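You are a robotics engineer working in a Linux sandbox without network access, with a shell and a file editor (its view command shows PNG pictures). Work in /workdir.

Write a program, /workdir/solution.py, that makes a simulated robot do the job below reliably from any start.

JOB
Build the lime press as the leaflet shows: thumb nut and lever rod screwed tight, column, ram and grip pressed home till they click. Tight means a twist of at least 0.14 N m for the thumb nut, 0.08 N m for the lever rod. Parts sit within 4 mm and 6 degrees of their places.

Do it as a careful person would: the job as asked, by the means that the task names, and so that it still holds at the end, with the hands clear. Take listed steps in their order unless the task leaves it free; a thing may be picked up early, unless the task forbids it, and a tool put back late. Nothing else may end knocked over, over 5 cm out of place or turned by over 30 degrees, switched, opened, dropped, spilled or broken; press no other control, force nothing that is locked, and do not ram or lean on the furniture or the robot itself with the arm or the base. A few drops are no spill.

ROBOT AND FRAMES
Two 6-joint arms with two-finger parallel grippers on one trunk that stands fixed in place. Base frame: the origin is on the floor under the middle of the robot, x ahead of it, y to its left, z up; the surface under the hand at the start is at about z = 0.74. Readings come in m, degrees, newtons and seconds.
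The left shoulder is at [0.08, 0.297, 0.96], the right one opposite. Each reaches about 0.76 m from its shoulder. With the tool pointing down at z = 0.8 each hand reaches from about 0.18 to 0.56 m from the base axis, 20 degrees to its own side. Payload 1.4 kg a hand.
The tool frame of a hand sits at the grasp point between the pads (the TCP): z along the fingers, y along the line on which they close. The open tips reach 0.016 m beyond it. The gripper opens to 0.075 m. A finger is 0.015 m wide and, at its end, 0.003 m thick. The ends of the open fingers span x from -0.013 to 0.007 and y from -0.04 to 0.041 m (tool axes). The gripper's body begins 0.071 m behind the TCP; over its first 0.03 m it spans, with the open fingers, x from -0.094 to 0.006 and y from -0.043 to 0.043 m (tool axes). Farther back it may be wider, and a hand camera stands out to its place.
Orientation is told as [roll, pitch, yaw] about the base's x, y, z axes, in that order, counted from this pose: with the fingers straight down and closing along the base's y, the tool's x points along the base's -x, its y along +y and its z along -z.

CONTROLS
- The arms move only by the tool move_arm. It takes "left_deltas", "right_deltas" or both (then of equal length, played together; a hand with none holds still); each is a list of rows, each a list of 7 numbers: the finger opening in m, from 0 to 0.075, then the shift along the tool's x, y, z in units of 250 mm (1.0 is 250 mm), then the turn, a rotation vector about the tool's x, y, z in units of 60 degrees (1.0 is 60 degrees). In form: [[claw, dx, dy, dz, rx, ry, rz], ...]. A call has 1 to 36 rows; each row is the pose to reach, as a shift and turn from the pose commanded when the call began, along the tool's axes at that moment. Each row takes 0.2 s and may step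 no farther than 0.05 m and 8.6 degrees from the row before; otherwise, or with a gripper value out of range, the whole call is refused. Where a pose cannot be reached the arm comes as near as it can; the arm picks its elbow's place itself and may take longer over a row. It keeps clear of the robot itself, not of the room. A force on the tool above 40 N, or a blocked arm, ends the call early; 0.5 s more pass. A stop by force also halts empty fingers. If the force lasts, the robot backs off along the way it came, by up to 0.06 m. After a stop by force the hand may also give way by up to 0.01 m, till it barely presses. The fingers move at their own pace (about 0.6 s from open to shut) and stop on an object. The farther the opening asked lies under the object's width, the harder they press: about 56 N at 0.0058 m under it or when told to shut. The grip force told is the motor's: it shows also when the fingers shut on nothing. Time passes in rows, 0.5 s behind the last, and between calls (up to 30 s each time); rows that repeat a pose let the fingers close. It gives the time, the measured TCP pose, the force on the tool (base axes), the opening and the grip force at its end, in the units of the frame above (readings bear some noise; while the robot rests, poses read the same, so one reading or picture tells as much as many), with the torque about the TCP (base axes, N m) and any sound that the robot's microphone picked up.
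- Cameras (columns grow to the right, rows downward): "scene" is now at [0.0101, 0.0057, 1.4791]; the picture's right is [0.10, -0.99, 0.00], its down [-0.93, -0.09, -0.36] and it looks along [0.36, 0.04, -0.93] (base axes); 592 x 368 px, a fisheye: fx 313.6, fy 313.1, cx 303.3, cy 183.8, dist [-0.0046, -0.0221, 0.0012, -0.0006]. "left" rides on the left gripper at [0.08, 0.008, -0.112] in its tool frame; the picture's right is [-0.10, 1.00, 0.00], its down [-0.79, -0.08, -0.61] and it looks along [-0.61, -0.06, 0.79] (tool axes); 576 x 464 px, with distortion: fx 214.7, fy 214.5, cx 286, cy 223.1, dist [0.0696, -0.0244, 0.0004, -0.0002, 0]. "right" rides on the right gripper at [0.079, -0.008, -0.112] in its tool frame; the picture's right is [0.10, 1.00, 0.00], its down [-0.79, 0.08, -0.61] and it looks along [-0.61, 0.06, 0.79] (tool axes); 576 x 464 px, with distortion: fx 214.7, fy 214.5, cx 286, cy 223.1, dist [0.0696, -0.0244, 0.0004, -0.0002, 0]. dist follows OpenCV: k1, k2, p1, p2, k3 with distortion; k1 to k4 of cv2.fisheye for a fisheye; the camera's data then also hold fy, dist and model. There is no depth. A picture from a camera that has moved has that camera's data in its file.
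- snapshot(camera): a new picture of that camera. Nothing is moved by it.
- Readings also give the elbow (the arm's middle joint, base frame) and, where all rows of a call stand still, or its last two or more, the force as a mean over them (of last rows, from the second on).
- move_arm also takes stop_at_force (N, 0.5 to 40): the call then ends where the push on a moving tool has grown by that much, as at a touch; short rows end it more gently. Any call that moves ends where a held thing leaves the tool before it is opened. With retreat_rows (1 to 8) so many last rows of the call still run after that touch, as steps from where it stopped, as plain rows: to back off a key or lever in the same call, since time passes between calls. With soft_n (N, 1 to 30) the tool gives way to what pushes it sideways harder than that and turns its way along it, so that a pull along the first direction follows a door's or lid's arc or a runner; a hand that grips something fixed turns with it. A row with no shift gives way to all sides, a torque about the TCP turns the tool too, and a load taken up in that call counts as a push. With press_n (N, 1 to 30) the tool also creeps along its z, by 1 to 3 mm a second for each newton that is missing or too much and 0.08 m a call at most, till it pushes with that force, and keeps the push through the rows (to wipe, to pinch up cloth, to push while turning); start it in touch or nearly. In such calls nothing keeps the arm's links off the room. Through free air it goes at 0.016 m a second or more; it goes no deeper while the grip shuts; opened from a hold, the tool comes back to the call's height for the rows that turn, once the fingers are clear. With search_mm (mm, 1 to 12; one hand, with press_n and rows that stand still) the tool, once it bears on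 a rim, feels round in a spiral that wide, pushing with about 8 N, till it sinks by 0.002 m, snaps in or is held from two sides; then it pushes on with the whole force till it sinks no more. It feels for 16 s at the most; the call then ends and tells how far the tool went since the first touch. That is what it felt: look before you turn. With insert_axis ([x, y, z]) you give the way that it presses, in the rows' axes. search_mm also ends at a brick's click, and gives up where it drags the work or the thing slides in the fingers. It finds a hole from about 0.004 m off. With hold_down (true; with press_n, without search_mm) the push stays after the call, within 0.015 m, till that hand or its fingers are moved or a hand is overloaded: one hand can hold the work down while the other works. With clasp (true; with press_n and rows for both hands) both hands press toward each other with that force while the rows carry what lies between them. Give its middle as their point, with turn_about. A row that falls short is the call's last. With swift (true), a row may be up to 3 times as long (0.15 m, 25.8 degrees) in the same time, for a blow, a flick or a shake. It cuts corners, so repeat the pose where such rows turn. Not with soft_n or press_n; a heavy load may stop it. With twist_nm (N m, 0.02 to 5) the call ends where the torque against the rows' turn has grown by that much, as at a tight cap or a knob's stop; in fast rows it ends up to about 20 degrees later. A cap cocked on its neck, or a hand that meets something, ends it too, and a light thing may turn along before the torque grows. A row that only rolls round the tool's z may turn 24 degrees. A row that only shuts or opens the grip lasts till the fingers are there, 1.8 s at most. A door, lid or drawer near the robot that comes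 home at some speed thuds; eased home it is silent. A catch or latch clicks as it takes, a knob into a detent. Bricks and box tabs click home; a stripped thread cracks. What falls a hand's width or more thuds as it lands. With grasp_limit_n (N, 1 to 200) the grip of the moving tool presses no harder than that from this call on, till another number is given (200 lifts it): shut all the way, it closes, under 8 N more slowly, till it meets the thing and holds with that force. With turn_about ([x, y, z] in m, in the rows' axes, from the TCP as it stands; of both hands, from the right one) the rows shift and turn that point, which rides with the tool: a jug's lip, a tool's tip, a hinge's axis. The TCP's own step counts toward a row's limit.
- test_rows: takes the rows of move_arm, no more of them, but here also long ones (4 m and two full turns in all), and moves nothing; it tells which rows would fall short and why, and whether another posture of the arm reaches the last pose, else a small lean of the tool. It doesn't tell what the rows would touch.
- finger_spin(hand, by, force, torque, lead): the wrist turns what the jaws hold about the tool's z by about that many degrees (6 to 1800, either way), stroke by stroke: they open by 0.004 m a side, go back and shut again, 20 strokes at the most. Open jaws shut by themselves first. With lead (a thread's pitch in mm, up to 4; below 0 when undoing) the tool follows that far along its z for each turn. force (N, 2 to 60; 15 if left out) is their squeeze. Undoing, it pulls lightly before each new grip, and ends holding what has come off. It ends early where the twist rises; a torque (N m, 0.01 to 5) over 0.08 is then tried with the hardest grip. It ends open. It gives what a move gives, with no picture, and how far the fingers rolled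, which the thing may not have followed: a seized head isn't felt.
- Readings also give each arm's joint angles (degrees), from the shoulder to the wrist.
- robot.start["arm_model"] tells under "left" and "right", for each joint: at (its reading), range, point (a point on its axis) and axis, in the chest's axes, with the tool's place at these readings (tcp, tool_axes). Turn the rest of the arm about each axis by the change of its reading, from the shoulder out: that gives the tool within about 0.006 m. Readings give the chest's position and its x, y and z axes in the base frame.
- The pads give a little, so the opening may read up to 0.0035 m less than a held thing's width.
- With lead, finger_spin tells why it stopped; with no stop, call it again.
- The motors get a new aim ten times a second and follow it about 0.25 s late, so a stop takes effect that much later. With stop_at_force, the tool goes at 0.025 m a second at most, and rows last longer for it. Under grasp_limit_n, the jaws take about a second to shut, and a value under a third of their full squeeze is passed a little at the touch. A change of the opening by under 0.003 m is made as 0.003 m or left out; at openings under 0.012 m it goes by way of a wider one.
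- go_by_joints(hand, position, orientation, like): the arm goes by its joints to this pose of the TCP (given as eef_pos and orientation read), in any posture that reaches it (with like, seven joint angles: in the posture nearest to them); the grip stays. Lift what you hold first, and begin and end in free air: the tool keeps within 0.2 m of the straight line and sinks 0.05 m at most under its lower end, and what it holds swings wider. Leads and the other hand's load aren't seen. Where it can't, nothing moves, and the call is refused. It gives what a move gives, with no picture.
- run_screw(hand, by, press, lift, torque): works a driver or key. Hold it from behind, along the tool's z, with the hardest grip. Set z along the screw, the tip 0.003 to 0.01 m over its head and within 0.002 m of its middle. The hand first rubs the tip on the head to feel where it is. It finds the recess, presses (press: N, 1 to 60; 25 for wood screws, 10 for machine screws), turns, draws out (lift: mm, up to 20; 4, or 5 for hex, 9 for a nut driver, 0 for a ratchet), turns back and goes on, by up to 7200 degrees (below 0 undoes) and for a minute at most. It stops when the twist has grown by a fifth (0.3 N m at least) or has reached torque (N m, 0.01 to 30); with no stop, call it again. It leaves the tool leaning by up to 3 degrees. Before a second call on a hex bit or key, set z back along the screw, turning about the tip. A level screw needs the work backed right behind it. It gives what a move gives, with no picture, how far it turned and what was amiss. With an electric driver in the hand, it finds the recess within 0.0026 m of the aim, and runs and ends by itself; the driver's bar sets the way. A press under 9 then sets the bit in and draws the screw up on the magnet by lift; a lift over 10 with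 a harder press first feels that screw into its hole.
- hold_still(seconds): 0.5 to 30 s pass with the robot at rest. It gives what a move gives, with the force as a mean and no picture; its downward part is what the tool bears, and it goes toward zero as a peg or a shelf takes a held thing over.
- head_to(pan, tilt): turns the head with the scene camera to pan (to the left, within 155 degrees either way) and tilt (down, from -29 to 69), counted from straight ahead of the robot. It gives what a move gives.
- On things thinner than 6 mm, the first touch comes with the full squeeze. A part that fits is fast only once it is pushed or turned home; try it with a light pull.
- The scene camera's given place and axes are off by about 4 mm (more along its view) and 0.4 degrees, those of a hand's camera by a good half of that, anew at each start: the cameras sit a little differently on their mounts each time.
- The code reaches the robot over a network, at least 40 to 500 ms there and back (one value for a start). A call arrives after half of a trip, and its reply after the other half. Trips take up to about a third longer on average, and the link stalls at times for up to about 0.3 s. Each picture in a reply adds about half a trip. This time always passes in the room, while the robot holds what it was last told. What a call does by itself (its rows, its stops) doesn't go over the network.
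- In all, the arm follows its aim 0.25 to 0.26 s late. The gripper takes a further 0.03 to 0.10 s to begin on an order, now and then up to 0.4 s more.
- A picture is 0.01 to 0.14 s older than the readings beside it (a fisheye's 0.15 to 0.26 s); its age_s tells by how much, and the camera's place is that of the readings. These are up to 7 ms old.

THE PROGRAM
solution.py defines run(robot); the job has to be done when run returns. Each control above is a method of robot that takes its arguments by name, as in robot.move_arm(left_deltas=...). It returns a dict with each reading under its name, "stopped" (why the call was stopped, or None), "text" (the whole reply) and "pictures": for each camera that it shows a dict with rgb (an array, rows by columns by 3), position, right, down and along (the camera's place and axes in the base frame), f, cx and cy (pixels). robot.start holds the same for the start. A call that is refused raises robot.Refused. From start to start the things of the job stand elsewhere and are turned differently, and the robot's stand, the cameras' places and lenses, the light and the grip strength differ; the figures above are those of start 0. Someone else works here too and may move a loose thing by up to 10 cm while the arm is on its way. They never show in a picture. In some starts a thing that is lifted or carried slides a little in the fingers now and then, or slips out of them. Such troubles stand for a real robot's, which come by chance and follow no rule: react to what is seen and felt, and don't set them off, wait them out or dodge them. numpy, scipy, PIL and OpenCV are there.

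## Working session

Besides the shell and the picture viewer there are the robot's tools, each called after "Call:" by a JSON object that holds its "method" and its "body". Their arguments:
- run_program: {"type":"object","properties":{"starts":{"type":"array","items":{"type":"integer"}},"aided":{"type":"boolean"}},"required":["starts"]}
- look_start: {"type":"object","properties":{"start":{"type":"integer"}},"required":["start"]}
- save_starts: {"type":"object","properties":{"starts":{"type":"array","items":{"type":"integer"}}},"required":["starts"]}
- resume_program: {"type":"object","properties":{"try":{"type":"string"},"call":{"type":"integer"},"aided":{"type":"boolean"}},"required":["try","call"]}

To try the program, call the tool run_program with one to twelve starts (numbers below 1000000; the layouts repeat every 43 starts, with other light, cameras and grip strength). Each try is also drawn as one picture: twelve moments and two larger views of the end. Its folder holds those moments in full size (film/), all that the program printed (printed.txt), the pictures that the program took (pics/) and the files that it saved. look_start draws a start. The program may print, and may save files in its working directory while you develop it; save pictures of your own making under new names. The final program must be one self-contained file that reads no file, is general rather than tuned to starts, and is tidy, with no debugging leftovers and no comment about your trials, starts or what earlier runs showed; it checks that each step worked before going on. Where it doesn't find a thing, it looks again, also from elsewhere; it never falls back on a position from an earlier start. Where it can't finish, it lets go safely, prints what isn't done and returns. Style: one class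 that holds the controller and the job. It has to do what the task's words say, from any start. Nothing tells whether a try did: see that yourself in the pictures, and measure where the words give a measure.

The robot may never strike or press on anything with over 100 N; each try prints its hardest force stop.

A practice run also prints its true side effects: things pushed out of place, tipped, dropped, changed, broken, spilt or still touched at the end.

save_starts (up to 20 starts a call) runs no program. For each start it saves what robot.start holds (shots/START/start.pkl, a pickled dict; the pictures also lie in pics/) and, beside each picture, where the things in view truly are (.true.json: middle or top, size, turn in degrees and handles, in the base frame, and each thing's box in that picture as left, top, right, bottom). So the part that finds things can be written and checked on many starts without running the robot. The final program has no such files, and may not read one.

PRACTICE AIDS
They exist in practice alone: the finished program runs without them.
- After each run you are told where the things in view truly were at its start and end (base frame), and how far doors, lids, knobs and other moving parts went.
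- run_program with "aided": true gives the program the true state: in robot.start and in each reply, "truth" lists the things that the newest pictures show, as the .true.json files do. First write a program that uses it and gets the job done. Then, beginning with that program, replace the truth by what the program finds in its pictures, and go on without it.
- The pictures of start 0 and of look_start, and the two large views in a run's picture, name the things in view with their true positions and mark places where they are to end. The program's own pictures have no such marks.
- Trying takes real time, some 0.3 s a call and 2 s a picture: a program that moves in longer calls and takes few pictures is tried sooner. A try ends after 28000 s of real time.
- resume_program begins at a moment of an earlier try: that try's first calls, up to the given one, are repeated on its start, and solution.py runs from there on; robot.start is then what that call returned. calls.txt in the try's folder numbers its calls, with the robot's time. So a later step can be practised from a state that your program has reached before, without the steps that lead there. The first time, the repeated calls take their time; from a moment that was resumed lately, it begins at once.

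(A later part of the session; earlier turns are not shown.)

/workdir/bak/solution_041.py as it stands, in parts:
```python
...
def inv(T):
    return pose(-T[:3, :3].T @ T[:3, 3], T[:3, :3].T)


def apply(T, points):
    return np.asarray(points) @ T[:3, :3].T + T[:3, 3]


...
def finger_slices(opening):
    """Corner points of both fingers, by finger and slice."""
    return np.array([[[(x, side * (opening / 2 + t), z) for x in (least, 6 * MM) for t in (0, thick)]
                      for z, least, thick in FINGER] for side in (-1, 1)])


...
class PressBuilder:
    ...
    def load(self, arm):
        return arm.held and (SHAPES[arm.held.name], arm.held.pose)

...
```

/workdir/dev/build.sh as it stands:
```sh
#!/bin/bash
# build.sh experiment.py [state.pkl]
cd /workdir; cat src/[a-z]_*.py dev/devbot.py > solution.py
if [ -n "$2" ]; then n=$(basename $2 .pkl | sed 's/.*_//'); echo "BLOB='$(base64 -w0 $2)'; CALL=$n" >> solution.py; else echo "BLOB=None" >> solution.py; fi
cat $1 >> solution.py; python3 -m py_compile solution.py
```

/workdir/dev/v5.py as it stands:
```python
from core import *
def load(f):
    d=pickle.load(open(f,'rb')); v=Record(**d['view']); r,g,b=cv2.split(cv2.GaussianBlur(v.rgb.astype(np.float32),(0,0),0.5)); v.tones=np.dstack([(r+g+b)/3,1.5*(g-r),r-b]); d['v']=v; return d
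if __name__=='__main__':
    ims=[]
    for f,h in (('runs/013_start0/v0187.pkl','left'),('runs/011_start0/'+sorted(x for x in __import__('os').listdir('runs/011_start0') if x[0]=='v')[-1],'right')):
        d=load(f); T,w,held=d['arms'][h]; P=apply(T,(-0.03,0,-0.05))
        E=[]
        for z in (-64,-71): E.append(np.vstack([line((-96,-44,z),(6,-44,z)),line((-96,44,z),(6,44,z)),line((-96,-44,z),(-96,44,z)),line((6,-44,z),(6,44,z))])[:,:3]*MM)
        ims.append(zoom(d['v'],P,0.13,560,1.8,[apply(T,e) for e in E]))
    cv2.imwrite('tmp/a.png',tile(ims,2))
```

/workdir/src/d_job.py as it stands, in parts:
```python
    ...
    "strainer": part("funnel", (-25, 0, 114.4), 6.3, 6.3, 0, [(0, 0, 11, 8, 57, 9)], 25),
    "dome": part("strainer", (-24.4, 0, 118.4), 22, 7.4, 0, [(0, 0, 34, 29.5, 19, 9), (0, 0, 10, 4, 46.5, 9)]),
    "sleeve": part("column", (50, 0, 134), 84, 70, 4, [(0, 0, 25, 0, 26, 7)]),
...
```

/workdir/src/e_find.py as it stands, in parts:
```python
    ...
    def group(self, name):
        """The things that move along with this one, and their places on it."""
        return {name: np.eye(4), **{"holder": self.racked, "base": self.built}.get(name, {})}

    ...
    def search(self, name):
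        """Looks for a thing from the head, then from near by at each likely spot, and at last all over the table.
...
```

View /workdir/tmp/a.png

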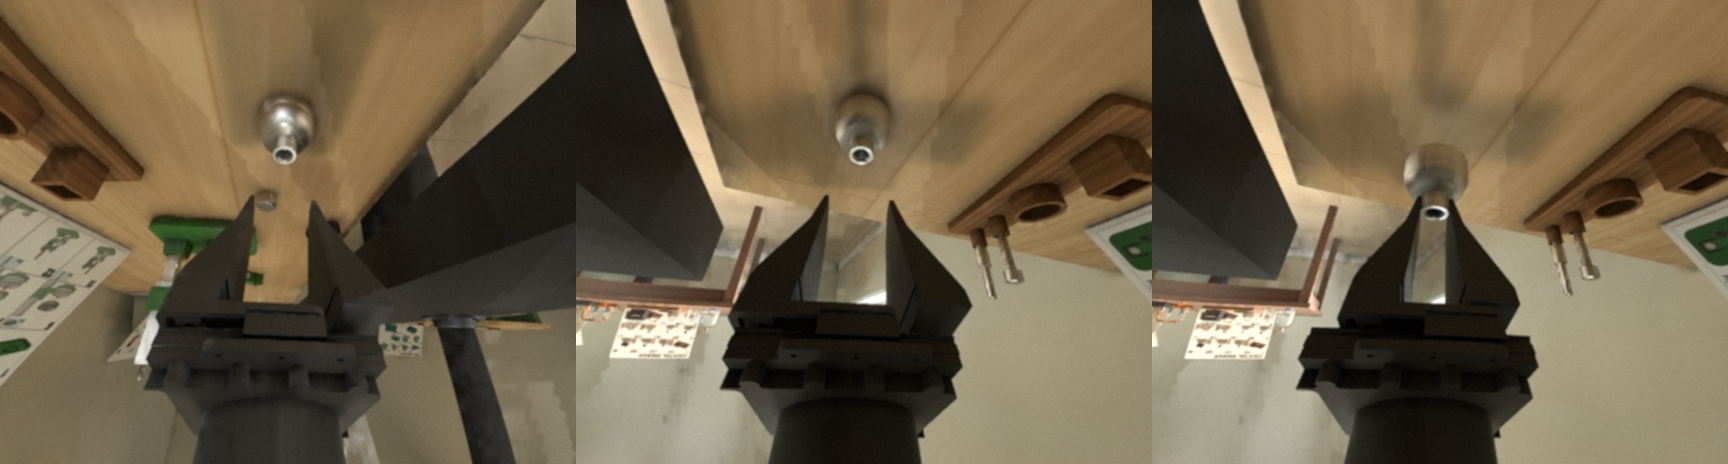

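```bash
cd /workdir; cat > solution.py <<'E'
def run(robot):
    print(robot.start["text"])
    print(robot.start.get("arm_model", {}).get("right", {}).get("range"))
    robot.snapshot(camera="right"); robot.head_to(pan=-50, tilt=69); robot.snapshot(camera="scene")
E
sed -n 95,189p src/a_geo.py
```

```text
def norm(v):
    return np.linalg.norm(v, axis=-1)


def spread(mm, deg):
    """Covariance of a twist from its standard deviations."""
    return np.diag(np.r_[np.ones(3) * mm * MM, np.ones(3) * deg * DEG] ** 2)


def carried(cov, T):
    """A covariance of twists of the frame T, in the frame that T is given in."""
    return adjoint(T) @ cov @ adjoint(T).T


def nudged(T, frame, step):
    """A pose moved along with a twist of another frame."""
    return twist(untwist(frame @ twist(step) @ inv(frame) @ T))


def tool_pose(point, azimuth, pitch):
    """The tool at a point, leaning by pitch from straight down toward azimuth."""
    return pose(point, rotation((0, 0, azimuth)) @ rotation((0, np.pi - pitch, 0)))


# ------------------------------------------------------------------ the arm

AXES = (2, 1, 1, 1, 0, 2)
LINKS = np.array([(20, 0, 0), (0, 0, 264), (-60, 0, 245), (0, 0, 74), (0, 0, 0), (44, 0, 166.3)]) * MM
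LOW = np.array([-145, -88, 2, -88, -88, -118]) * DEG
HIGH = np.array([145, 118, 175, 88, 88, 118]) * DEG
STIFFNESS = np.array([80.0, 80, 80, 10, 10, 10])
MASSES = np.array([0.0, 1.2, 1.0, 0.5, 0.4, 0.6])


def chain(q):
    """Frames of the six joints and of the tool, seen from the shoulder; q may hold many postures."""
    q = np.asarray(q)
    frames = np.zeros(q.shape[:-1] + (7, 4, 4))
    T = np.eye(4)
    for j, axis in enumerate(AXES):
        a, b = (axis + 1) % 3, (axis + 2) % 3
        turn = np.zeros(q.shape[:-1] + (4, 4)) + np.eye(4)
        turn[..., a, a] = turn[..., b, b] = np.cos(q[..., j])
        turn[..., b, a] = np.sin(q[..., j])
        turn[..., a, b] = -turn[..., b, a]
        frames[..., j, :, :] = T = T @ turn
        T = T @ pose(LINKS[j])
    frames[..., 6, :, :] = T
    return frames


def joint_axes(frames):
    return np.stack([frames[..., j, :3, axis] for j, axis in enumerate(AXES)], -2)


def jacobian(q):
    frames = chain(q)
    axes = joint_axes(frames)
    return np.vstack([np.cross(axes, frames[6, :3, 3] - frames[:6, :3, 3]).T, axes.T])


def weight_torque(q):
    """What the arm's own weight does to each joint."""
    frames = chain(q)
    points = frames[..., :3, 3]
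    middles = (points[..., :6, :] + points[..., 1:, :]) / 2
    beyond = np.triu(np.ones((6, 6))) * MASSES
    lever = beyond @ middles - beyond.sum(1)[:, None] * points[..., :6, :]
    return (np.cross(lever, -9.81 * UP) * joint_axes(frames)).sum(-1)


def posture(T):
    """Joint angles (elbow up) for tool poses seen from the shoulder; NaN where out of reach."""
    R = T[..., :3, :3]
    wrist = T[..., :3, 3] - R @ LINKS[5]
    swing = np.arctan2(wrist[..., 1], wrist[..., 0])
    c, s = np.cos(swing)[..., None], np.sin(swing)[..., None]
    out, across = c * R[..., 0, :] + s * R[..., 1, :], c * R[..., 1, :] - s * R[..., 0, :]
    lean = np.pi + np.arctan2(-out[..., 2], -R[..., 2, 2])
    x = norm(wrist[..., :2]) - LINKS[0, 0] - LINKS[3, 2] * np.sin(lean)
    z = wrist[..., 2] - LINKS[3, 2] * np.cos(lean)
    upper, fore = norm(LINKS[1]), norm(LINKS[2])
    cosine = (x * x + z * z - upper ** 2 - fore ** 2) / (2 * upper * fore)
    bend = np.arccos(np.where(np.abs(cosine) <= 1, cosine, np.nan))
    shoulder = np.arctan2(x, z) - np.arctan2(fore * np.sin(bend), upper + fore * np.cos(bend))
    elbow = bend - np.arctan2(LINKS[2, 0], LINKS[2, 2])
    return np.stack([swing, shoulder, elbow, lean - shoulder - elbow,
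                     -np.arcsin(np.clip(across[..., 2], -1, 1)), np.arctan2(across[..., 0], across[..., 1])], -1)


def leeway(q):
    """Angle left to the nearest joint end, a stretched elbow or a wrist over the shoulder."""
    room = np.minimum(q - LOW, HIGH - q).min(-1)
    wrist = norm(chain(np.nan_to_num(q))[..., 5, :2, 3])
    return np.nan_to_num(np.minimum(np.minimum(room, q[..., 2] - 24 * DEG), (wrist - 0.07) * 5), nan=-1)
```

Call:
{"method": "resume_program", "body": {"try": "041_start257", "call": 303, "aided": true}}

```text
start 257: the program ran to its end; ended at 784 s after 3 calls; force stops 0; side effects: none; picture: runs/042_start257/film.png
truly, at the start (base frame, m): juice cup middle [0.532, 0.041, 0.767], turned -169.0 degrees; ring arm middle [0.51, 0.241, 0.757], turned -174.0 degrees; funnel middle [0.482, -0.281, 0.784], turned -80.0 degrees; strainer cone middle [0.226, 0.329, 0.752], turned -79.0 degrees; pressing dome middle [0.278, -0.274, 0.76], turned -135.0 degrees; spacer sleeve middle [0.482, 0.377, 0.759], turned 143.0 degrees; gear head middle [0.353, 0.247, 0.756], turned 44.0 degrees; square column middle [0.471, -0.216, 0.853], turned -80.0 degrees; thumb nut middle [0.293, -0.158, 0.749], turned -157.0 degrees; ram middle [0.492, -0.334, 0.797], turned -80.0 degrees; lever rod middle [0.498, -0.374, 0.803], turned -80.0 degrees; lever grip middle [0.202, -0.09, 0.752], turned -144.0 degrees; press base middle [0.395, -0.02, 0.764], turned -90.0 degrees; parts holder middle [0.483, -0.287, 0.767], turned -80.0 degrees; leaflet middle [0.713, -0.1, 0.873], turned -82.0 degrees; crank middle [0.449, 0.568, 0.762], turned -82.0 degrees
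truly, at the end (base frame, m): juice cup middle [0.369, -0.02, 0.787], turned -167.0 degrees; ring arm middle [0.399, -0.02, 0.856], turned -90.0 degrees; funnel middle [0.37, -0.019, 0.841], turned 15.0 degrees; strainer cone middle [0.369, -0.019, 0.867], turned 40.0 degrees; pressing dome middle [0.278, -0.274, 0.76], turned -135.0 degrees; spacer sleeve middle [0.482, 0.377, 0.759], turned 143.0 degrees; gear head middle [0.353, 0.247, 0.756], turned 44.0 degrees; square column middle [0.445, -0.02, 0.859], turned -90.0 degrees; thumb nut middle [0.293, -0.158, 0.749], turned -157.0 degrees; ram middle [0.491, -0.334, 0.797], turned -80.0 degrees; lever rod middle [0.498, -0.374, 0.803], turned -80.0 degrees; lever grip middle [0.202, -0.09, 0.752], turned -144.0 degrees; parts holder middle [0.483, -0.287, 0.767], turned -80.0 degrees; press base middle [0.395, -0.02, 0.764], turned -90.0 degrees; crank middle [0.449, 0.568, 0.762], turned -82.0 degrees; bearing block middle [0.45, 0.675, 0.752], turned -84.0 degrees
time_s: 781.5
left_eef_pos: [0.2116, 0.5335, 1.0266]
left_orientation: [-0.6, -29.4, 54.6]
left_contact_force: [2.9, 1.0, 1.2]
left_moment: [-0.01, 0.03, 0.03]
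left_gripper_width: 0.075
left_gripper_force: 0.1
left_joint angles: [-57.9, -15.3, 0.0, 109.3, 56.7, 87.8, -2.9]
left_elbow: [0.0342, 0.2582, 1.215]
right_eef_pos: [0.2751, -0.2752, 0.7825]
right_orientation: [-1.9, -24.3, 91.9]
right_contact_force: [-0.4, 0.4, 0.9]
right_moment: [0.04, 0.01, -0.03]
right_gripper_width: 0.0382
right_gripper_force: 0.1
right_joint angles: [-1.1, 6.8, 0.0, 148.0, 24.5, 65.6, -92.5]
right_elbow: [0.111, -0.3011, 1.222]
right joints allow a turn about the tool's z of: [230.0, -20.0]
chest position: [0.0002, 0.0002, 0.96]
chest axes: [[1.0, 0.0, 0.0], [0.0, 1.0, 0.0], [0.0, 0.0, 1.0]]
head pan, tilt: [0.0, 58.1]
[[-148.0, 173.0], [-88.0, 118.0], [0.0, 0.0], [2.0, 175.0], [-88.0, 88.0], [2.0, 178.0], [-118.0, 118.0]]
```

Call:
{"method": "resume_program", "body": {"try": "041_start257", "call": 304, "aided": true}}

```text
start 257: the program ran to its end; ended at 785 s after 3 calls; force stops 1, the hardest at 40 N; side effects: none; picture: runs/043_start257/film.png
truly, at the start (base frame, m): juice cup middle [0.532, 0.041, 0.767], turned -169.0 degrees; ring arm middle [0.51, 0.241, 0.757], turned -174.0 degrees; funnel middle [0.482, -0.281, 0.784], turned -80.0 degrees; strainer cone middle [0.226, 0.329, 0.752], turned -79.0 degrees; pressing dome middle [0.278, -0.274, 0.76], turned -135.0 degrees; spacer sleeve middle [0.482, 0.377, 0.759], turned 143.0 degrees; gear head middle [0.353, 0.247, 0.756], turned 44.0 degrees; square column middle [0.471, -0.216, 0.853], turned -80.0 degrees; thumb nut middle [0.293, -0.158, 0.749], turned -157.0 degrees; ram middle [0.492, -0.334, 0.797], turned -80.0 degrees; lever rod middle [0.498, -0.374, 0.803], turned -80.0 degrees; lever grip middle [0.202, -0.09, 0.752], turned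 -144.0 degrees; press base middle [0.395, -0.02, 0.764], turned -90.0 degrees; parts holder middle [0.483, -0.287, 0.767], turned -80.0 degrees; leaflet middle [0.713, -0.1, 0.873], turned -82.0 degrees; crank middle [0.449, 0.568, 0.762], turned -82.0 degrees
truly, at the end (base frame, m): juice cup middle [0.369, -0.02, 0.787], turned -167.0 degrees; ring arm middle [0.399, -0.02, 0.856], turned -90.0 degrees; funnel middle [0.37, -0.019, 0.841], turned 15.0 degrees; strainer cone middle [0.369, -0.019, 0.867], turned 40.0 degrees; pressing dome middle [0.277, -0.274, 0.76], turned -135.0 degrees; spacer sleeve middle [0.482, 0.377, 0.759], turned 143.0 degrees; gear head middle [0.353, 0.247, 0.756], turned 44.0 degrees; square column middle [0.445, -0.02, 0.859], turned -90.0 degrees; thumb nut middle [0.293, -0.158, 0.749], turned -157.0 degrees; ram middle [0.491, -0.334, 0.797], turned -80.0 degrees; lever grip middle [0.202, -0.09, 0.752], turned -144.0 degrees; parts holder middle [0.483, -0.287, 0.767], turned -80.0 degrees; press base middle [0.395, -0.02, 0.764], turned -90.0 degrees; crank middle [0.449, 0.568, 0.762], turned -82.0 degrees; bearing block middle [0.45, 0.675, 0.752], turned -84.0 degrees; bearing block middle [0.45, 0.73, 0.752], turned -96.0 degrees
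time_s: 782.6
left_eef_pos: [0.2116, 0.5336, 1.0266]
left_orientation: [-0.6, -29.4, 54.5]
left_contact_force: [1.2, -0.3, -0.5]
left_mean force: [1.68, 1.55, 1.57]
left_moment: [0.02, 0.05, 0.02]
left_gripper_width: 0.075
left_gripper_force: 0.0
left_joint angles: [-57.8, -15.3, 0.0, 109.2, 56.7, 87.8, -2.9]
left_elbow: [0.0339, 0.2583, 1.2151]
right_eef_pos: [0.2773, -0.2752, 0.785]
right_orientation: [-2.4, -24.5, 92.2]
right_contact_force: [0.8, -1.2, 0.7]
right_mean force: [0.1, -0.83, 6.0]
right_moment: [-0.01, 0.06, -0.02]
right_gripper_width: 0.0287
right_gripper_force: 0.1
right_joint angles: [-1.2, 6.2, 0.0, 147.7, 24.9, 65.4, -92.6]
right_elbow: [0.1088, -0.301, 1.2221]
right joints allow a turn about the tool's z of: [230.0, -20.0]
chest position: [0.0002, 0.0002, 0.96]
chest axes: [[1.0, 0.0, 0.0], [0.0, 1.0, 0.0], [0.0, 0.0, 1.0]]
head pan, tilt: [0.0, 58.1]
stops so far: 1, the hardest at 40 N
stopped in row 1 (right hand): the force on the tool passed its limit at 40 N (the readings are from after the stop); the commanded pose is now the measured one
[[-148.0, 173.0], [-88.0, 118.0], [0.0, 0.0], [2.0, 175.0], [-88.0, 88.0], [2.0, 178.0], [-118.0, 118.0]]
```

```bash
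cd /workdir; cp bak/solution_041.py solution.py; export OMP_NUM_THREADS=1 OPENBLAS_NUM_THREADS=1; cat > dev/r35.py <<'E'
from off import *
rows=collections.defaultdict(list)
for f in sorted(glob.glob('runs/0[34]*/trace.pkl')):
    try: tr=pickle.load(open(f,'rb'))
    except Exception: continue
    for i,t in enumerate(tr[:-3]):
        if t['who']=='grasp' and t['grip']>15 and not t['held']:
            nxt=[x for x in tr[i+1:i+40] if x['side']==t['side']]
            if not nxt or not nxt[0]['held']: continue
            name,P0=nxt[0]['held']; seq=list(itertools.takewhile(lambda x:x['held'],nxt)); pr=[x for x in seq if x['who']=='probe']
            if not pr: continue
            P=pr[0]['held'][1]
            low=lambda P:apply(inv(P),finger_slices(0)[0,0])[:,2].min()*1e3
            rows[name].append((low(P0),low(P),(t['tool'][2,3]-tr[i-1]['tool'][2,3])*1e3,t['F'][2]))
for n,r in rows.items():
    r=np.array(r); d=r[:,1]-r[:,0]
    print(n,len(r),'planned low',np.percentile(r[:,0],[0,10,50,90,100]),'seen',np.percentile(r[:,1],[0,10,50,90,100]),'rise',np.percentile(r[:,2],[0,50,90,100]))
r=np.array(rows['dome']); print(r[r[:,2]>0.4])
E
python dev/r35.py
```

```text
column 58 planned low [103.   105.9  133.35 135.25 137.76] seen [103.65 106.36 133.25 135.63 181.21] rise [-4.54 -0.39  0.31  1.47]
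cup 59 planned low [23.57 24.27 25.62 26.93 28.14] seen [21.77 23.58 25.15 26.82 27.88] rise [-2.4  -0.41  0.19  2.18]
ring arm 58 planned low [ 1.38  1.93  2.65 16.06 17.17] seen [ 1.79  2.13  2.95 15.56 16.62] rise [-1.66 -0.    0.36  1.1 ]
funnel 57 planned low [26.16 29.29 30.48 31.96 32.82] seen [25.53 29.16 30.56 32.4  34.46] rise [-5.4  -0.3   0.53  1.8 ]
strainer 57 planned low [5.64 6.21 7.05 8.12 9.05] seen [ 3.93  5.12  7.55  9.73 10.76] rise [-2.73 -0.24  0.2   1.46]
dome 55 planned low [27.52 28.54 29.93 31.   32.55] seen [28.29 28.64 29.47 31.13 36.5 ] rise [-1.62  0.78  2.45  3.32]
sleeve 55 planned low [10.31 11.82 13.04 14.49 16.75] seen [10.15 11.37 13.06 14.88 16.01] rise [-3.01 -0.31  0.71  1.86]
gear head 55 planned low [ 6.83  7.28  8.35 11.54 14.02] seen [ 6.76  7.52  8.99 12.52 14.42] rise [-2.83 -0.06  0.28  2.07]
nut 53 planned low [1.54 2.44 3.24 4.03 5.91] seen [1.65 2.36 3.32 4.42 7.7 ] rise [-2.29 -0.1   0.31  1.25]
ram 53 planned low [67.45 68.11 68.94 70.26 71.33] seen [66.61 67.81 69.38 70.56 71.58] rise [-2.4  -0.31  0.17  1.1 ]
rod 53 planned low [30.59 31.13 32.16 33.62 35.19] seen [27.82 28.43 29.71 31.91 34.29] rise [-2.89 -0.1   0.26  2.39]
grip 53 planned low [17.39 19.73 20.94 22.94 25.08] seen [14.9  20.63 21.73 25.56 35.31] rise [-2.11 -0.01  0.34  2.66]
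[[31.   36.5   1.14  2.1 ]
 [29.78 28.92  1.08  4.  ]
 [29.84 29.43  1.49 -0.9 ]
 [28.76 28.98  0.49  1.9 ]
 [29.07 29.42  0.62  1.1 ]
 [31.59 30.76  3.32  0.  ]
 [30.72 30.36  2.46  6.9 ]
 [30.61 29.82  1.06  2.9 ]
 [32.55 32.44  2.4  -0.7 ]
 [31.4  30.28  2.49  3.3 ]
 [30.98 30.45  2.1  -0.4 ]
 [30.   28.32  1.1  -0.1 ]
 [31.53 29.4   3.23 -0.9 ]
 [30.46 29.79  1.28  0.4 ]
 [30.79 30.23  2.94  0.4 ]
 [28.52 28.76  0.59 -0.2 ]
 [30.73 31.13  1.5   3.8 ]
 [29.62 29.02  1.64  0.6 ]
 [30.51 28.63  2.19 -0.9 ]
 [30.82 28.66  2.22 -0.1 ]
 [29.96 29.47  1.31  5.6 ]
 [30.91 31.22  1.63  1.5 ]
 [29.46 29.15  0.78  1.8 ]
 [30.7  29.46  2.3   0.4 ]
 [30.21 30.27  1.04  1.9 ]
 [30.99 30.59  2.44 -0.7 ]
 [29.21 29.14  0.63  0.6 ]
 [30.52 30.79  1.7   0.3 ]
 [30.26 29.62  2.    3.2 ]
 [29.08 30.27  0.56  3.2 ]
 [29.72 28.51  1.43 -0.5 ]
 [29.74 29.78  1.1  -0.2 ]
 [31.74 30.59  2.88 -0.1 ]]
```

```bash
cd /workdir; sed -i 's/\[(0, 0, 34, 29.5, 19, 9), (0, 0, 10, 4, 46.5, 9)\]/[(0, 0, 34, 31, 19, 9), (0, 0, 10, 4, 46.5, 9)]/' src/d_job.py; grep -n '"dome": part' src/d_job.py; cat dev/x13.py; dev/build.sh dev/x13.py; python - <<'E'
import json,glob,re
for f in sorted(glob.glob('runs/041_start248/pics/*.json'),key=lambda f:int(re.search(r'(\d+)_[a-z]+.json',f).group(1))):
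    d=json.load(open(f)); n=f.split('/')[-1][:-5]
    print(n.replace('_','')[:-4 if 'right' in n or 'scene' in n else -3], '' if 'scene' in n else '(%d,%d,%d)'%tuple(100*x for x in d['position']),end=' ',sep='')
E
```

```text
33:    "dome": part("strainer", (-24.4, 0, 118.4), 22, 7.4, 0, [(0, 0, 34, 31, 19, 9), (0, 0, 10, 4, 46.5, 9)]),
def run(robot):
    s = begin(robot)
    try: s.build()
    except Exception: log(traceback.format_exc()); print('CRASH')
    print('built', len(s.built)); s.save('end'); s.overview(); log('END', s.reply['time_s'], {n: s.true_off(n) for n in PARTS})
000l(18,36,107) 000s 000r(23,-36,107) 011s 014l(29,13,96) 017l(39,36,92) 019l(21,26,95) 023l(37,0,107) 026l(20,2,90) 029l(13,1,95) 032l(32,33,95) 036r(27,-3,93) 039r(11,15,93) 043r(45,4,99) 046r(40,-18,95) 049r(25,-14,95) 052r(12,8,95) 054r(36,13,99) 058s 059s 061l(18,16,99) 066r(17,16,105) 071l(21,-17,100) 076r(20,-17,99) 080l(25,20,99) 085r(24,20,100) 091l(28,-6,100) 095r(27,-6,99) 098l(22,9,99) 102r(21,10,99) 108r(17,12,95) 114r(18,12,94) 135r(36,-14,95) 141r(36,-14,97) 145r(30,6,95) 146l(44,32,84) 149r(30,6,94) 150l(44,32,84) 167r(30,6,95) 168l(44,32,84) 173r(30,8,88) 179r(30,7,87) 181r(30,7,91) 194r(30,7,88) 200r(30,7,88) 205r(23,6,87) 206l(28,37,83) 208r(23,6,86) 209l(28,37,83) 214r(23,6,84) 215l(28,37,83) 219r(23,6,89) 220l(28,37,83) 224l(36,32,83) 231l(36,33,82) 234l(27,8,101) 235r(45,-22,102) 237l(27,9,100) 238r(45,-22,102) 252l(27,9,92) 253r(45,-22,102) 256r(43,-9,93) 263r(43,-9,93) 266r(25,3,98) 267l(25,29,90) 269r(25,4,97) 270l(25,29,90) 275r(24,3,94) 276l(25,29,90) 280r(25,3,98) 281l(25,29,90) 286l(36,32,88) 293l(36,32,88) 296l(25,11,97) 297r(29,-21,92) 299l(25,12,95) 300r(29,-21,92) 303l(25,12,94) 304r(29,-21,92) 308l(25,12,98) 309r(29,-21,92) 313r(31,-32,90) 321r(30,-32,91) 324r(28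,-2,101) 325l(24,28,93) 327r(28,-1,99) 328l(24,28,93) 342r(28,-2,97) 343l(24,28,93) 345r(28,-1,97) 346l(24,28,93) 356r(29,-1,97) 357l(24,28,93) 360r(29,-1,102) 361l(24,28,93) 365l(14,17,95) 367s 369l(18,16,99) 372r(17,16,106) 375l(14,18,95) 378s 380l(18,16,100) 383r(17,16,106) 387l(21,-17,100) 392r(20,-17,99) 396l(36,40,99) 401r(24,18,91) 407l(25,36,99) 411r(26,10,91) 416l(47,14,100) 419r(47,-12,102) 422l(16,36,105) 426r(32,8,94) 431l(14,17,95) 433s 435l(18,16,99) 438r(17,16,105) 441l(14,18,95) 443s 445l(18,16,99) 448r(17,16,105) 451l(14,17,95) 453s 455l(18,16,100) 458r(17,16,105) 462r(13,17,95) 465s 467l(18,16,99) 470r(17,17,106) 473l(20,18,96) 482l(20,18,95) 499l(27,31,86) 509l(28,31,86) 512l(31,8,105) 513r(45,-22,102) 515l(31,9,103) 516r(45,-22,102) 528l(31,9,99) 529r(45,-22,102) 532l(21,39,92) 539l(21,39,92) 556l(25,40,88) 563l(24,40,88) 566l(28,7,107) 567r(45,-22,102) 569l(28,8,105) 570r(45,-22,102) 583l(28,8,105) 584r(45,-22,102) 587l(25,0,88) 604s 607l(40,0,97) 611r(36,-4,98) 615l(25,-7,88) 621l(26,-7,88) 624l(33,12,106) 625r(38,-15,101) 628l(33,12,104) 629r(38,-15,101) 642l(33,12,103) 643r(38,-15,101) 894l(32,7,107) 895r(39,-15,101) 899r(42,-13,93) 906r(42,-14,95) 909r(25,0,109) 910l(24,28,99) 912r(25,0,107) 913l(24,28,99) 926r(25,0,106) 927l(24,28,99) 931r(37,-23,90) 936r(38,-23,91) 940r(34,-6,105) 941l(17,11,99) 943r(34,-6,104) 944l(17,11,99) 1020r(33,-5,106) 1021l(17,11,99) 1025r(29,-21,95) 1031r(29,-21,95) 1036r(28,-2,104) 1037l(34,28,107) 1040r(28,-2,103) 1041l(34,28,107) 1055r(28,-2,103) 1056l(34,28,107) 
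```

Call:
{"method": "run_program", "body": {"starts": [248,250], "aided": true}}

```text
start 248: the program ran to its end; ended at 1561 s after 498 calls; force stops 0; side effects: none; picture: runs/044_start248/film.png
truly, at the start (base frame, m): juice cup middle [0.252, 0.201, 0.767], turned 125.0 degrees; ring arm middle [0.479, 0.274, 0.757], turned -112.0 degrees; funnel middle [0.5, -0.203, 0.784], turned -92.0 degrees; strainer cone middle [0.401, 0.445, 0.752], turned 140.0 degrees; pressing dome middle [0.386, -0.23, 0.76], turned -121.0 degrees; spacer sleeve middle [0.182, 0.174, 0.759], turned -178.0 degrees; gear head middle [0.268, 0.402, 0.756], turned -59.0 degrees; square column middle [0.502, -0.137, 0.853], turned -92.0 degrees; thumb nut middle [0.335, -0.089, 0.749], turned 60.0 degrees; ram middle [0.498, -0.257, 0.797], turned -92.0 degrees; lever rod middle [0.497, -0.297, 0.803], turned -92.0 degrees; lever grip middle [0.224, 0.105, 0.752], turned -39.0 degrees; parts holder middle [0.5, -0.209, 0.767], turned -92.0 degrees; press base middle [0.395, 0.08, 0.764], turned -90.0 degrees; crank middle [0.449, 0.668, 0.762], turned -82.0 degrees
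truly, at the end (base frame, m): juice cup middle [0.369, 0.08, 0.787], turned 19.0 degrees; ring arm middle [0.399, 0.08, 0.856], turned -90.0 degrees; funnel middle [0.37, 0.081, 0.841], turned -135.0 degrees; strainer cone middle [0.369, 0.081, 0.867], turned 21.0 degrees; pressing dome middle [0.37, 0.081, 0.878], turned 0.0 degrees; spacer sleeve middle [0.182, 0.174, 0.759], turned -178.0 degrees; gear head middle [0.268, 0.402, 0.756], turned -59.0 degrees; square column middle [0.445, 0.08, 0.859], turned -90.0 degrees; thumb nut middle [0.335, -0.089, 0.749], turned 60.0 degrees; ram middle [0.497, -0.257, 0.797], turned -91.0 degrees; lever rod middle [0.496, -0.297, 0.803], turned -91.0 degrees; lever grip middle [0.282, -0.194, 0.752], turned -8.0 degrees; crank middle [0.449, 0.668, 0.762], turned -82.0 degrees; bearing block middle [0.45, 0.775, 0.752], turned -84.0 degrees; steel comb middle [0.549, 0.653, 0.781], turned -90.0 degrees
Trouble: no clear way for the right arm
Trouble: the sleeve is not where it was
Trouble: the sleeve is not where it was
Trouble: the sleeve is not where it was
Trouble: the sleeve is not where it was
Trouble: the sleeve is not where it was
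Trouble: the sleeve is not where it was
Trouble: the sleeve is not where it was
Giving up, because the sleeve is not where it was. Not fitted: sleeve, gear head, nut, ram, rod, grip
built 6

start 250: the program ran to its end; ended at 2139 s after 939 calls; force stops 0; side effects: none; picture: runs/044_start250/film.png
truly, at the start (base frame, m): juice cup middle [0.314, 0.232, 0.767], turned -31.0 degrees; ring arm middle [0.451, 0.132, 0.757], turned -73.0 degrees; funnel middle [0.403, -0.268, 0.784], turned -76.0 degrees; strainer cone middle [0.233, 0.006, 0.752], turned 161.0 degrees; pressing dome middle [0.258, -0.179, 0.76], turned -118.0 degrees; spacer sleeve middle [0.341, 0.057, 0.759], turned -21.0 degrees; gear head middle [0.319, 0.33, 0.756], turned 82.0 degrees; square column middle [0.387, -0.204, 0.853], turned -76.0 degrees; thumb nut middle [0.187, -0.276, 0.749], turned 4.0 degrees; ram middle [0.416, -0.32, 0.797], turned -76.0 degrees; lever rod middle [0.426, -0.359, 0.803], turned -76.0 degrees; lever grip middle [0.269, -0.282, 0.752], turned 133.0 degrees; press base middle [0.395, -0.07, 0.764], turned -90.0 degrees; parts holder middle [0.404, -0.273, 0.767], turned -76.0 degrees; leaflet middle [0.715, -0.065, 0.873], turned -92.0 degrees
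truly, at the end (base frame, m): juice cup middle [0.37, -0.071, 0.787], turned -122.0 degrees; ring arm middle [0.399, -0.07, 0.856], turned -90.0 degrees; strainer cone middle [0.37, -0.071, 0.867], turned -92.0 degrees; pressing dome middle [0.371, -0.07, 0.878], turned -118.0 degrees; spacer sleeve middle [0.445, -0.07, 0.893], turned -90.0 degrees; gear head middle [0.409, -0.081, 0.927], turned -90.0 degrees; square column middle [0.445, -0.07, 0.859], turned -90.0 degrees; thumb nut middle [0.445, -0.07, 0.953], turned 173.0 degrees; ram middle [0.37, -0.07, 0.929], turned 30.0 degrees; lever rod middle [0.404, -0.097, 0.972], turned -29.0 degrees; lever grip middle [0.403, -0.098, 1.006], turned -125.0 degrees; crank middle [0.449, 0.518, 0.762], turned -82.0 degrees; bearing block middle [0.45, 0.625, 0.752], turned -84.0 degrees; bearing block middle [0.45, 0.68, 0.752], turned -96.0 degrees; steel comb middle [0.549, 0.617, 0.781], turned -90.0 degrees; steel comb middle [0.549, 0.503, 0.781], turned -90.0 degrees
The nut is tight at 0.51 N m.
The rod is tight at 0.24 N m.
Trouble: the grip cannot be brought into a good hold
The press is built.
built 12
```

```bash
cd /workdir; export OMP_NUM_THREADS=1 OPENBLAS_NUM_THREADS=1; grep -v "swing\|== state" runs/044_start248/log.txt | grep "sleeve\|no clear" | cut -c1-200 | head -36; grep -v "swing\|== state" runs/044_start250/log.txt | grep "grip" | cut -c1-160 | head -40
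```

```text
   search sleeve 43 [-1.0 -0.1 -0.0]
   found [-2.1 -0.6 -0.0] tilt 0 true tilt 0 sleeve~0.00 sleeve~0.00 sleeve~0.18 sleeve~0.17 sleeve~0.12 sleeve~0.09 sleeve~0.09 sleeve~0.00 sleeve~0.10 sleeve~0.15
survey {'holder': '[0.5 -1.1 0.0]old', 'ring arm': '[0.2 0.6 -0.0]', 'gear head': '[-1.7 1.1 -0.0]', 'sleeve': '[-2.1 -0.6 -0.0]', 'grip': '[-0.5 0.1 -0.4]', 'cup': '[-0.7 0.1 -0.0]', 'strainer': '[-0
!!! trouble 146 no clear way for the right arm
--- sleeve  left (0, -12, 0) score 3.2 stop [408.8 307.1 0.0 0.0] cpu 0.4 t 761.9
   part 311 sleeve error [-2.1 -0.6 -0.0] -> [-2.1 -0.6 -0.0] P75/15 sl28/162 P75/15 sl27/162 P75/15 sl20/162
!!! trouble 311 the sleeve is not where it was
   search sleeve 311 [-2.1 -0.6 -0.0]
   found [-2.5 0.4 -0.0] tilt 0 true tilt 0 sleeve~0.29 sleeve~0.44 sleeve~0.44 sleeve~0.43 sleeve~0.44 sleeve~0.29 sleeve~0.44 sleeve~0.44 sleeve~0.44 sleeve~0.44
--- sleeve  left (0, -12, 0) score 2.3 stop [408.8 307.1 0.0 0.0] cpu 0.4 t 811.8
   part 321 sleeve error [-2.5 0.4 -0.0] -> [-2.5 0.4 -0.0] P0/0 sl30/139 P0/0 sl23/162 P0/0 sl21/162
!!! trouble 321 the sleeve is not where it was
   search sleeve 321 [-2.5 0.4 -0.0]
   found [-2.3 -0.4 -0.0] tilt 0 true tilt 0 sleeve~0.17 sleeve~0.26 sleeve~0.26 sleeve~0.26 sleeve~0.26 sleeve~0.26 sleeve~0.21 sleeve~0.10 sleeve~0.15 sleeve~0.11
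--- sleeve  left (0, -12, 0) score 1.2 stop [408.8 307.1 0.0 0.0] cpu 0.4 t 1024.6
   part 371 sleeve error [-2.3 -0.4 -0.0] -> [-2.3 -0.4 -0.0] P0/0 sl29/162 P0/0 sl28/162 P0/0 sl21/162
!!! trouble 371 the sleeve is not where it was
   search sleeve 371 [-2.3 -0.4 -0.0]
   found [-2.5 0.5 -0.0] tilt 0 true tilt 0 sleeve~0.47 sleeve~0.47 sleeve~0.47 sleeve~0.47 sleeve~0.47 sleeve~0.46 sleeve~0.32 sleeve~0.17 sleeve~0.17 sleeve~0.15
--- sleeve  left (0, -12, 0) score 0.2 stop [408.8 307.1 0.0 0.0] cpu 0.4 t 1345.2
   part 448 sleeve error [-2.5 0.5 -0.0] -> [-2.5 0.5 -0.0] P0/0 sl26/137 P0/0 sl20/162 P0/0 sl17/137
!!! trouble 448 the sleeve is not where it was
   search sleeve 448 [-2.5 0.5 -0.0]
   found [-2.7 0.1 -0.0] tilt 0 true tilt 0 sleeve~0.45 sleeve~0.46 sleeve~0.48 sleeve~0.30 sleeve~0.14 sleeve~0.14 sleeve~0.10 sleeve~0.45 sleeve~0.45 sleeve~0.46
--- sleeve  left (0, -12, 0) score -0.7 stop [408.8 307.1 0.0 0.0] cpu 0.4 t 1387.7
   part 460 sleeve error [-2.7 0.1 -0.0] -> [-2.7 0.1 -0.0] P0/0 sl28/138 P0/0 sl24/162 P0/0 sl21/162
!!! trouble 460 the sleeve is not where it was
   search sleeve 460 [-2.7 0.1 -0.0]
   found [-2.3 1.6 -0.0] tilt 0 true tilt 0 sleeve~0.31 sleeve~0.44 sleeve~0.43 sleeve~0.42 sleeve~0.43 sleeve~0.30 sleeve~0.43 sleeve~0.43 sleeve~0.43 sleeve~0.43
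--- sleeve  right (0, -12, 0) score 0.7 stop [378.9 -195.9 0.0 0.0] cpu 2.1 t 1428.2
   part 471 sleeve error [-2.3 1.6 -0.0] -> [-2.3 1.6 -0.0] P79/70 sl27/162 P79/70 sl19/140 P79/70 sl15/162
!!! trouble 471 the sleeve is not where it was
   search sleeve 471 [-2.3 1.6 -0.0]
   found [-2.9 -0.6 -0.0] tilt 0 true tilt 0 sleeve~0.44 sleeve~0.43 sleeve~0.43 sleeve~0.43 sleeve~0.42 sleeve~0.16 sleeve~0.12 sleeve~0.44 sleeve~0.47 sleeve~0.38
--- sleeve  right (0, -12, 0) score -0.5 stop [378.9 -195.9 0.0 0.0] cpu 2.3 t 1481.6
   part 483 sleeve error [-2.9 -0.6 -0.0] -> [-2.9 -0.6 -0.0] P25/13 sl25/135 P25/13 sl28/162 P25/13 sl29/162
survey {'holder': '[0.7 -0.3 -0.0]', 'ring arm': '[0.2 1.0 -0.0]', 'gear head': '[-1.1 0.8 -0.0]', 'sleeve': '[2.1 0.8 -0.1]', 'grip': '[-0.2 -0.7 -0.4]', 'cup'
--- grip  right (0, 78, 0) score 4.0 stop None cpu 0.5 t 1768.5
   part 738 grip error [2.8 0.3 -0.4] -> [-0.5 -0.6 -0.5] P83/26 gr72/91 P83/26 gr52/83
   HOLD 745 1 grip slid [-4.4 0.8 14.5 -0.8 -20.1 0.4] error [4.6 -3.0 -15.1] 87 ba79/46 gr63/46 worth 0.66
   HOLD 747 1 grip same [0.5 0.0 0.2 -0.1 -1.6 0.1] error [4.8 -3.0 -15.7] 87 ba65/162 gr66/43 worth 0.68
   put down 761 grip
--- grip  right (0, 78, 0) score 4.0 stop None cpu 0.5 t 1821.9
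   part 763 grip error [0.5 -0.6 -0.5] -> [0.4 -0.6 -0.5] P78/46 gr71/91 P78/46 gr49/83
   HOLD 770 1 grip slid [-4.2 0.7 14.6 -0.7 -20.0 0.3] error [4.7 -3.3 -15.4] 87 ba81/28 gr62/46 worth 0.67
   HOLD 772 1 grip same [0.6 0.0 0.2 -0.1 -1.7 0.2] error [4.7 -3.4 -15.4] 86 ba67/154 gr68/43 worth 0.70
   put down 787 grip
--- grip  right (0, 78, 0) score 4.0 stop None cpu 0.5 t 1863.5
   part 789 grip error [-1.6 -0.6 -0.5] -> [-0.5 -0.7 -0.4] P81/41 gr72/91 P81/41 gr48/84
   HOLD 794 1 grip slid [0.0 0.3 8.6 -0.4 -20.7 0.4] error [3.0 -1.9 -9.3] 87 ba79/29 gr60/49 worth 0.65
   HOLD 796 1 grip same [0.7 0.1 0.3 -0.1 -1.7 0.1] error [2.8 -1.5 -9.4] 87 ba66/128 gr65/46 worth 0.67
   put down 809 grip
--- grip  right (0, 78, 0) score 4.0 stop None cpu 0.5 t 1899.9
   part 811 grip error [1.5 -0.7 -0.4] -> [-0.8 -0.7 -0.5] P82/20 gr71/91 P82/20 gr48/83
   HOLD 816 1 grip slid [-4.2 0.6 14.7 -0.6 -19.4 0.4] error [4.3 -3.4 -15.7] 87 ba81/37 gr61/47 worth 0.65
   HOLD 818 1 grip same [0.6 0.0 0.1 -0.0 -1.9 -0.1] error [4.5 -3.2 -16.1] 87 ba67/152 gr70/45 worth 0.72
   put down 831 grip
--- grip  right (0, 78, 0) score 4.0 stop None cpu 0.5 t 1936.7
   part 833 grip error [-1.8 0.3 -0.5] -> [-0.4 -0.1 -0.5] P78/36 gr70/91 P78/36 gr47/83
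   HOLD 838 1 grip slid [-2.0 0.4 7.6 -0.4 -20.7 0.6] error [1.7 -1.4 -8.7] 87 ba84/26 gr65/43 worth 0.65
   HOLD 840 1 grip same [0.5 0.0 0.3 -0.1 -2.1 0.1] error [1.7 -1.2 -8.4] 87 ba67/119 gr68/41 worth 0.69
   put down 853 grip
--- grip  right (0, 78, 0) score 4.0 stop None cpu 0.5 t 1973.5
   part 855 grip error [-2.4 0.9 -0.5] -> [0.3 -0.6 -0.4] P82/36 gr69/91 P82/36 gr49/83
   HOLD 864 1 grip slid [-1.0 0.6 7.8 -0.7 -20.8 1.2] error [2.5 -2.3 -8.6] 87 ba78/30 gr64/44 worth 0.65
   HOLD 866 1 grip same [0.5 0.0 0.3 -0.1 -1.9 0.1] error [2.4 -1.1 -8.6] 87 ba70/122 gr66/42 worth 0.68
   put down 879 grip
!!! trouble 879 the grip cannot be brought into a good hold
--- grip  right (0, 78, 0) score 3.4 stop None cpu 0.5 t 2014.4
   part 881 grip error [1.3 -0.6 -0.4] -> [0.4 -0.5 -0.4] P86/25 gr70/91 P86/25 gr50/83
   HOLD 888 1 grip slid [-1.2 0.5 7.8 -0.4 -20.8 0.5] error [2.4 -1.6 -8.8] 87 ba85/18 gr65/43 worth 0.66
   HOLD 890 1 grip same [0.5 -0.0 0.3 0.0 -2.1 0.0] error [2.5 -2.1 -9.2] 87 ba72/93 gr72/42 worth 0.73
   put down 903 grip
--- grip  right (0, 78, 0) score 3.4 stop None cpu 0.5 t 2053.6
   part 905 grip error [-2.6 -0.5 -0.4] -> [-1.5 -0.8 -0.4] P82/21 gr70/91 P82/21 gr45/83
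   seated grip True [-1.5 -1.5 0.8 1.2 -1.5 0.0] true [-2.0 -2.0 -1.2] yaw -35 tilt 2 P46/216 gr77/75 P35/340 gr70/75 P47/210 gr78/75 P35/345 gr69/75
```

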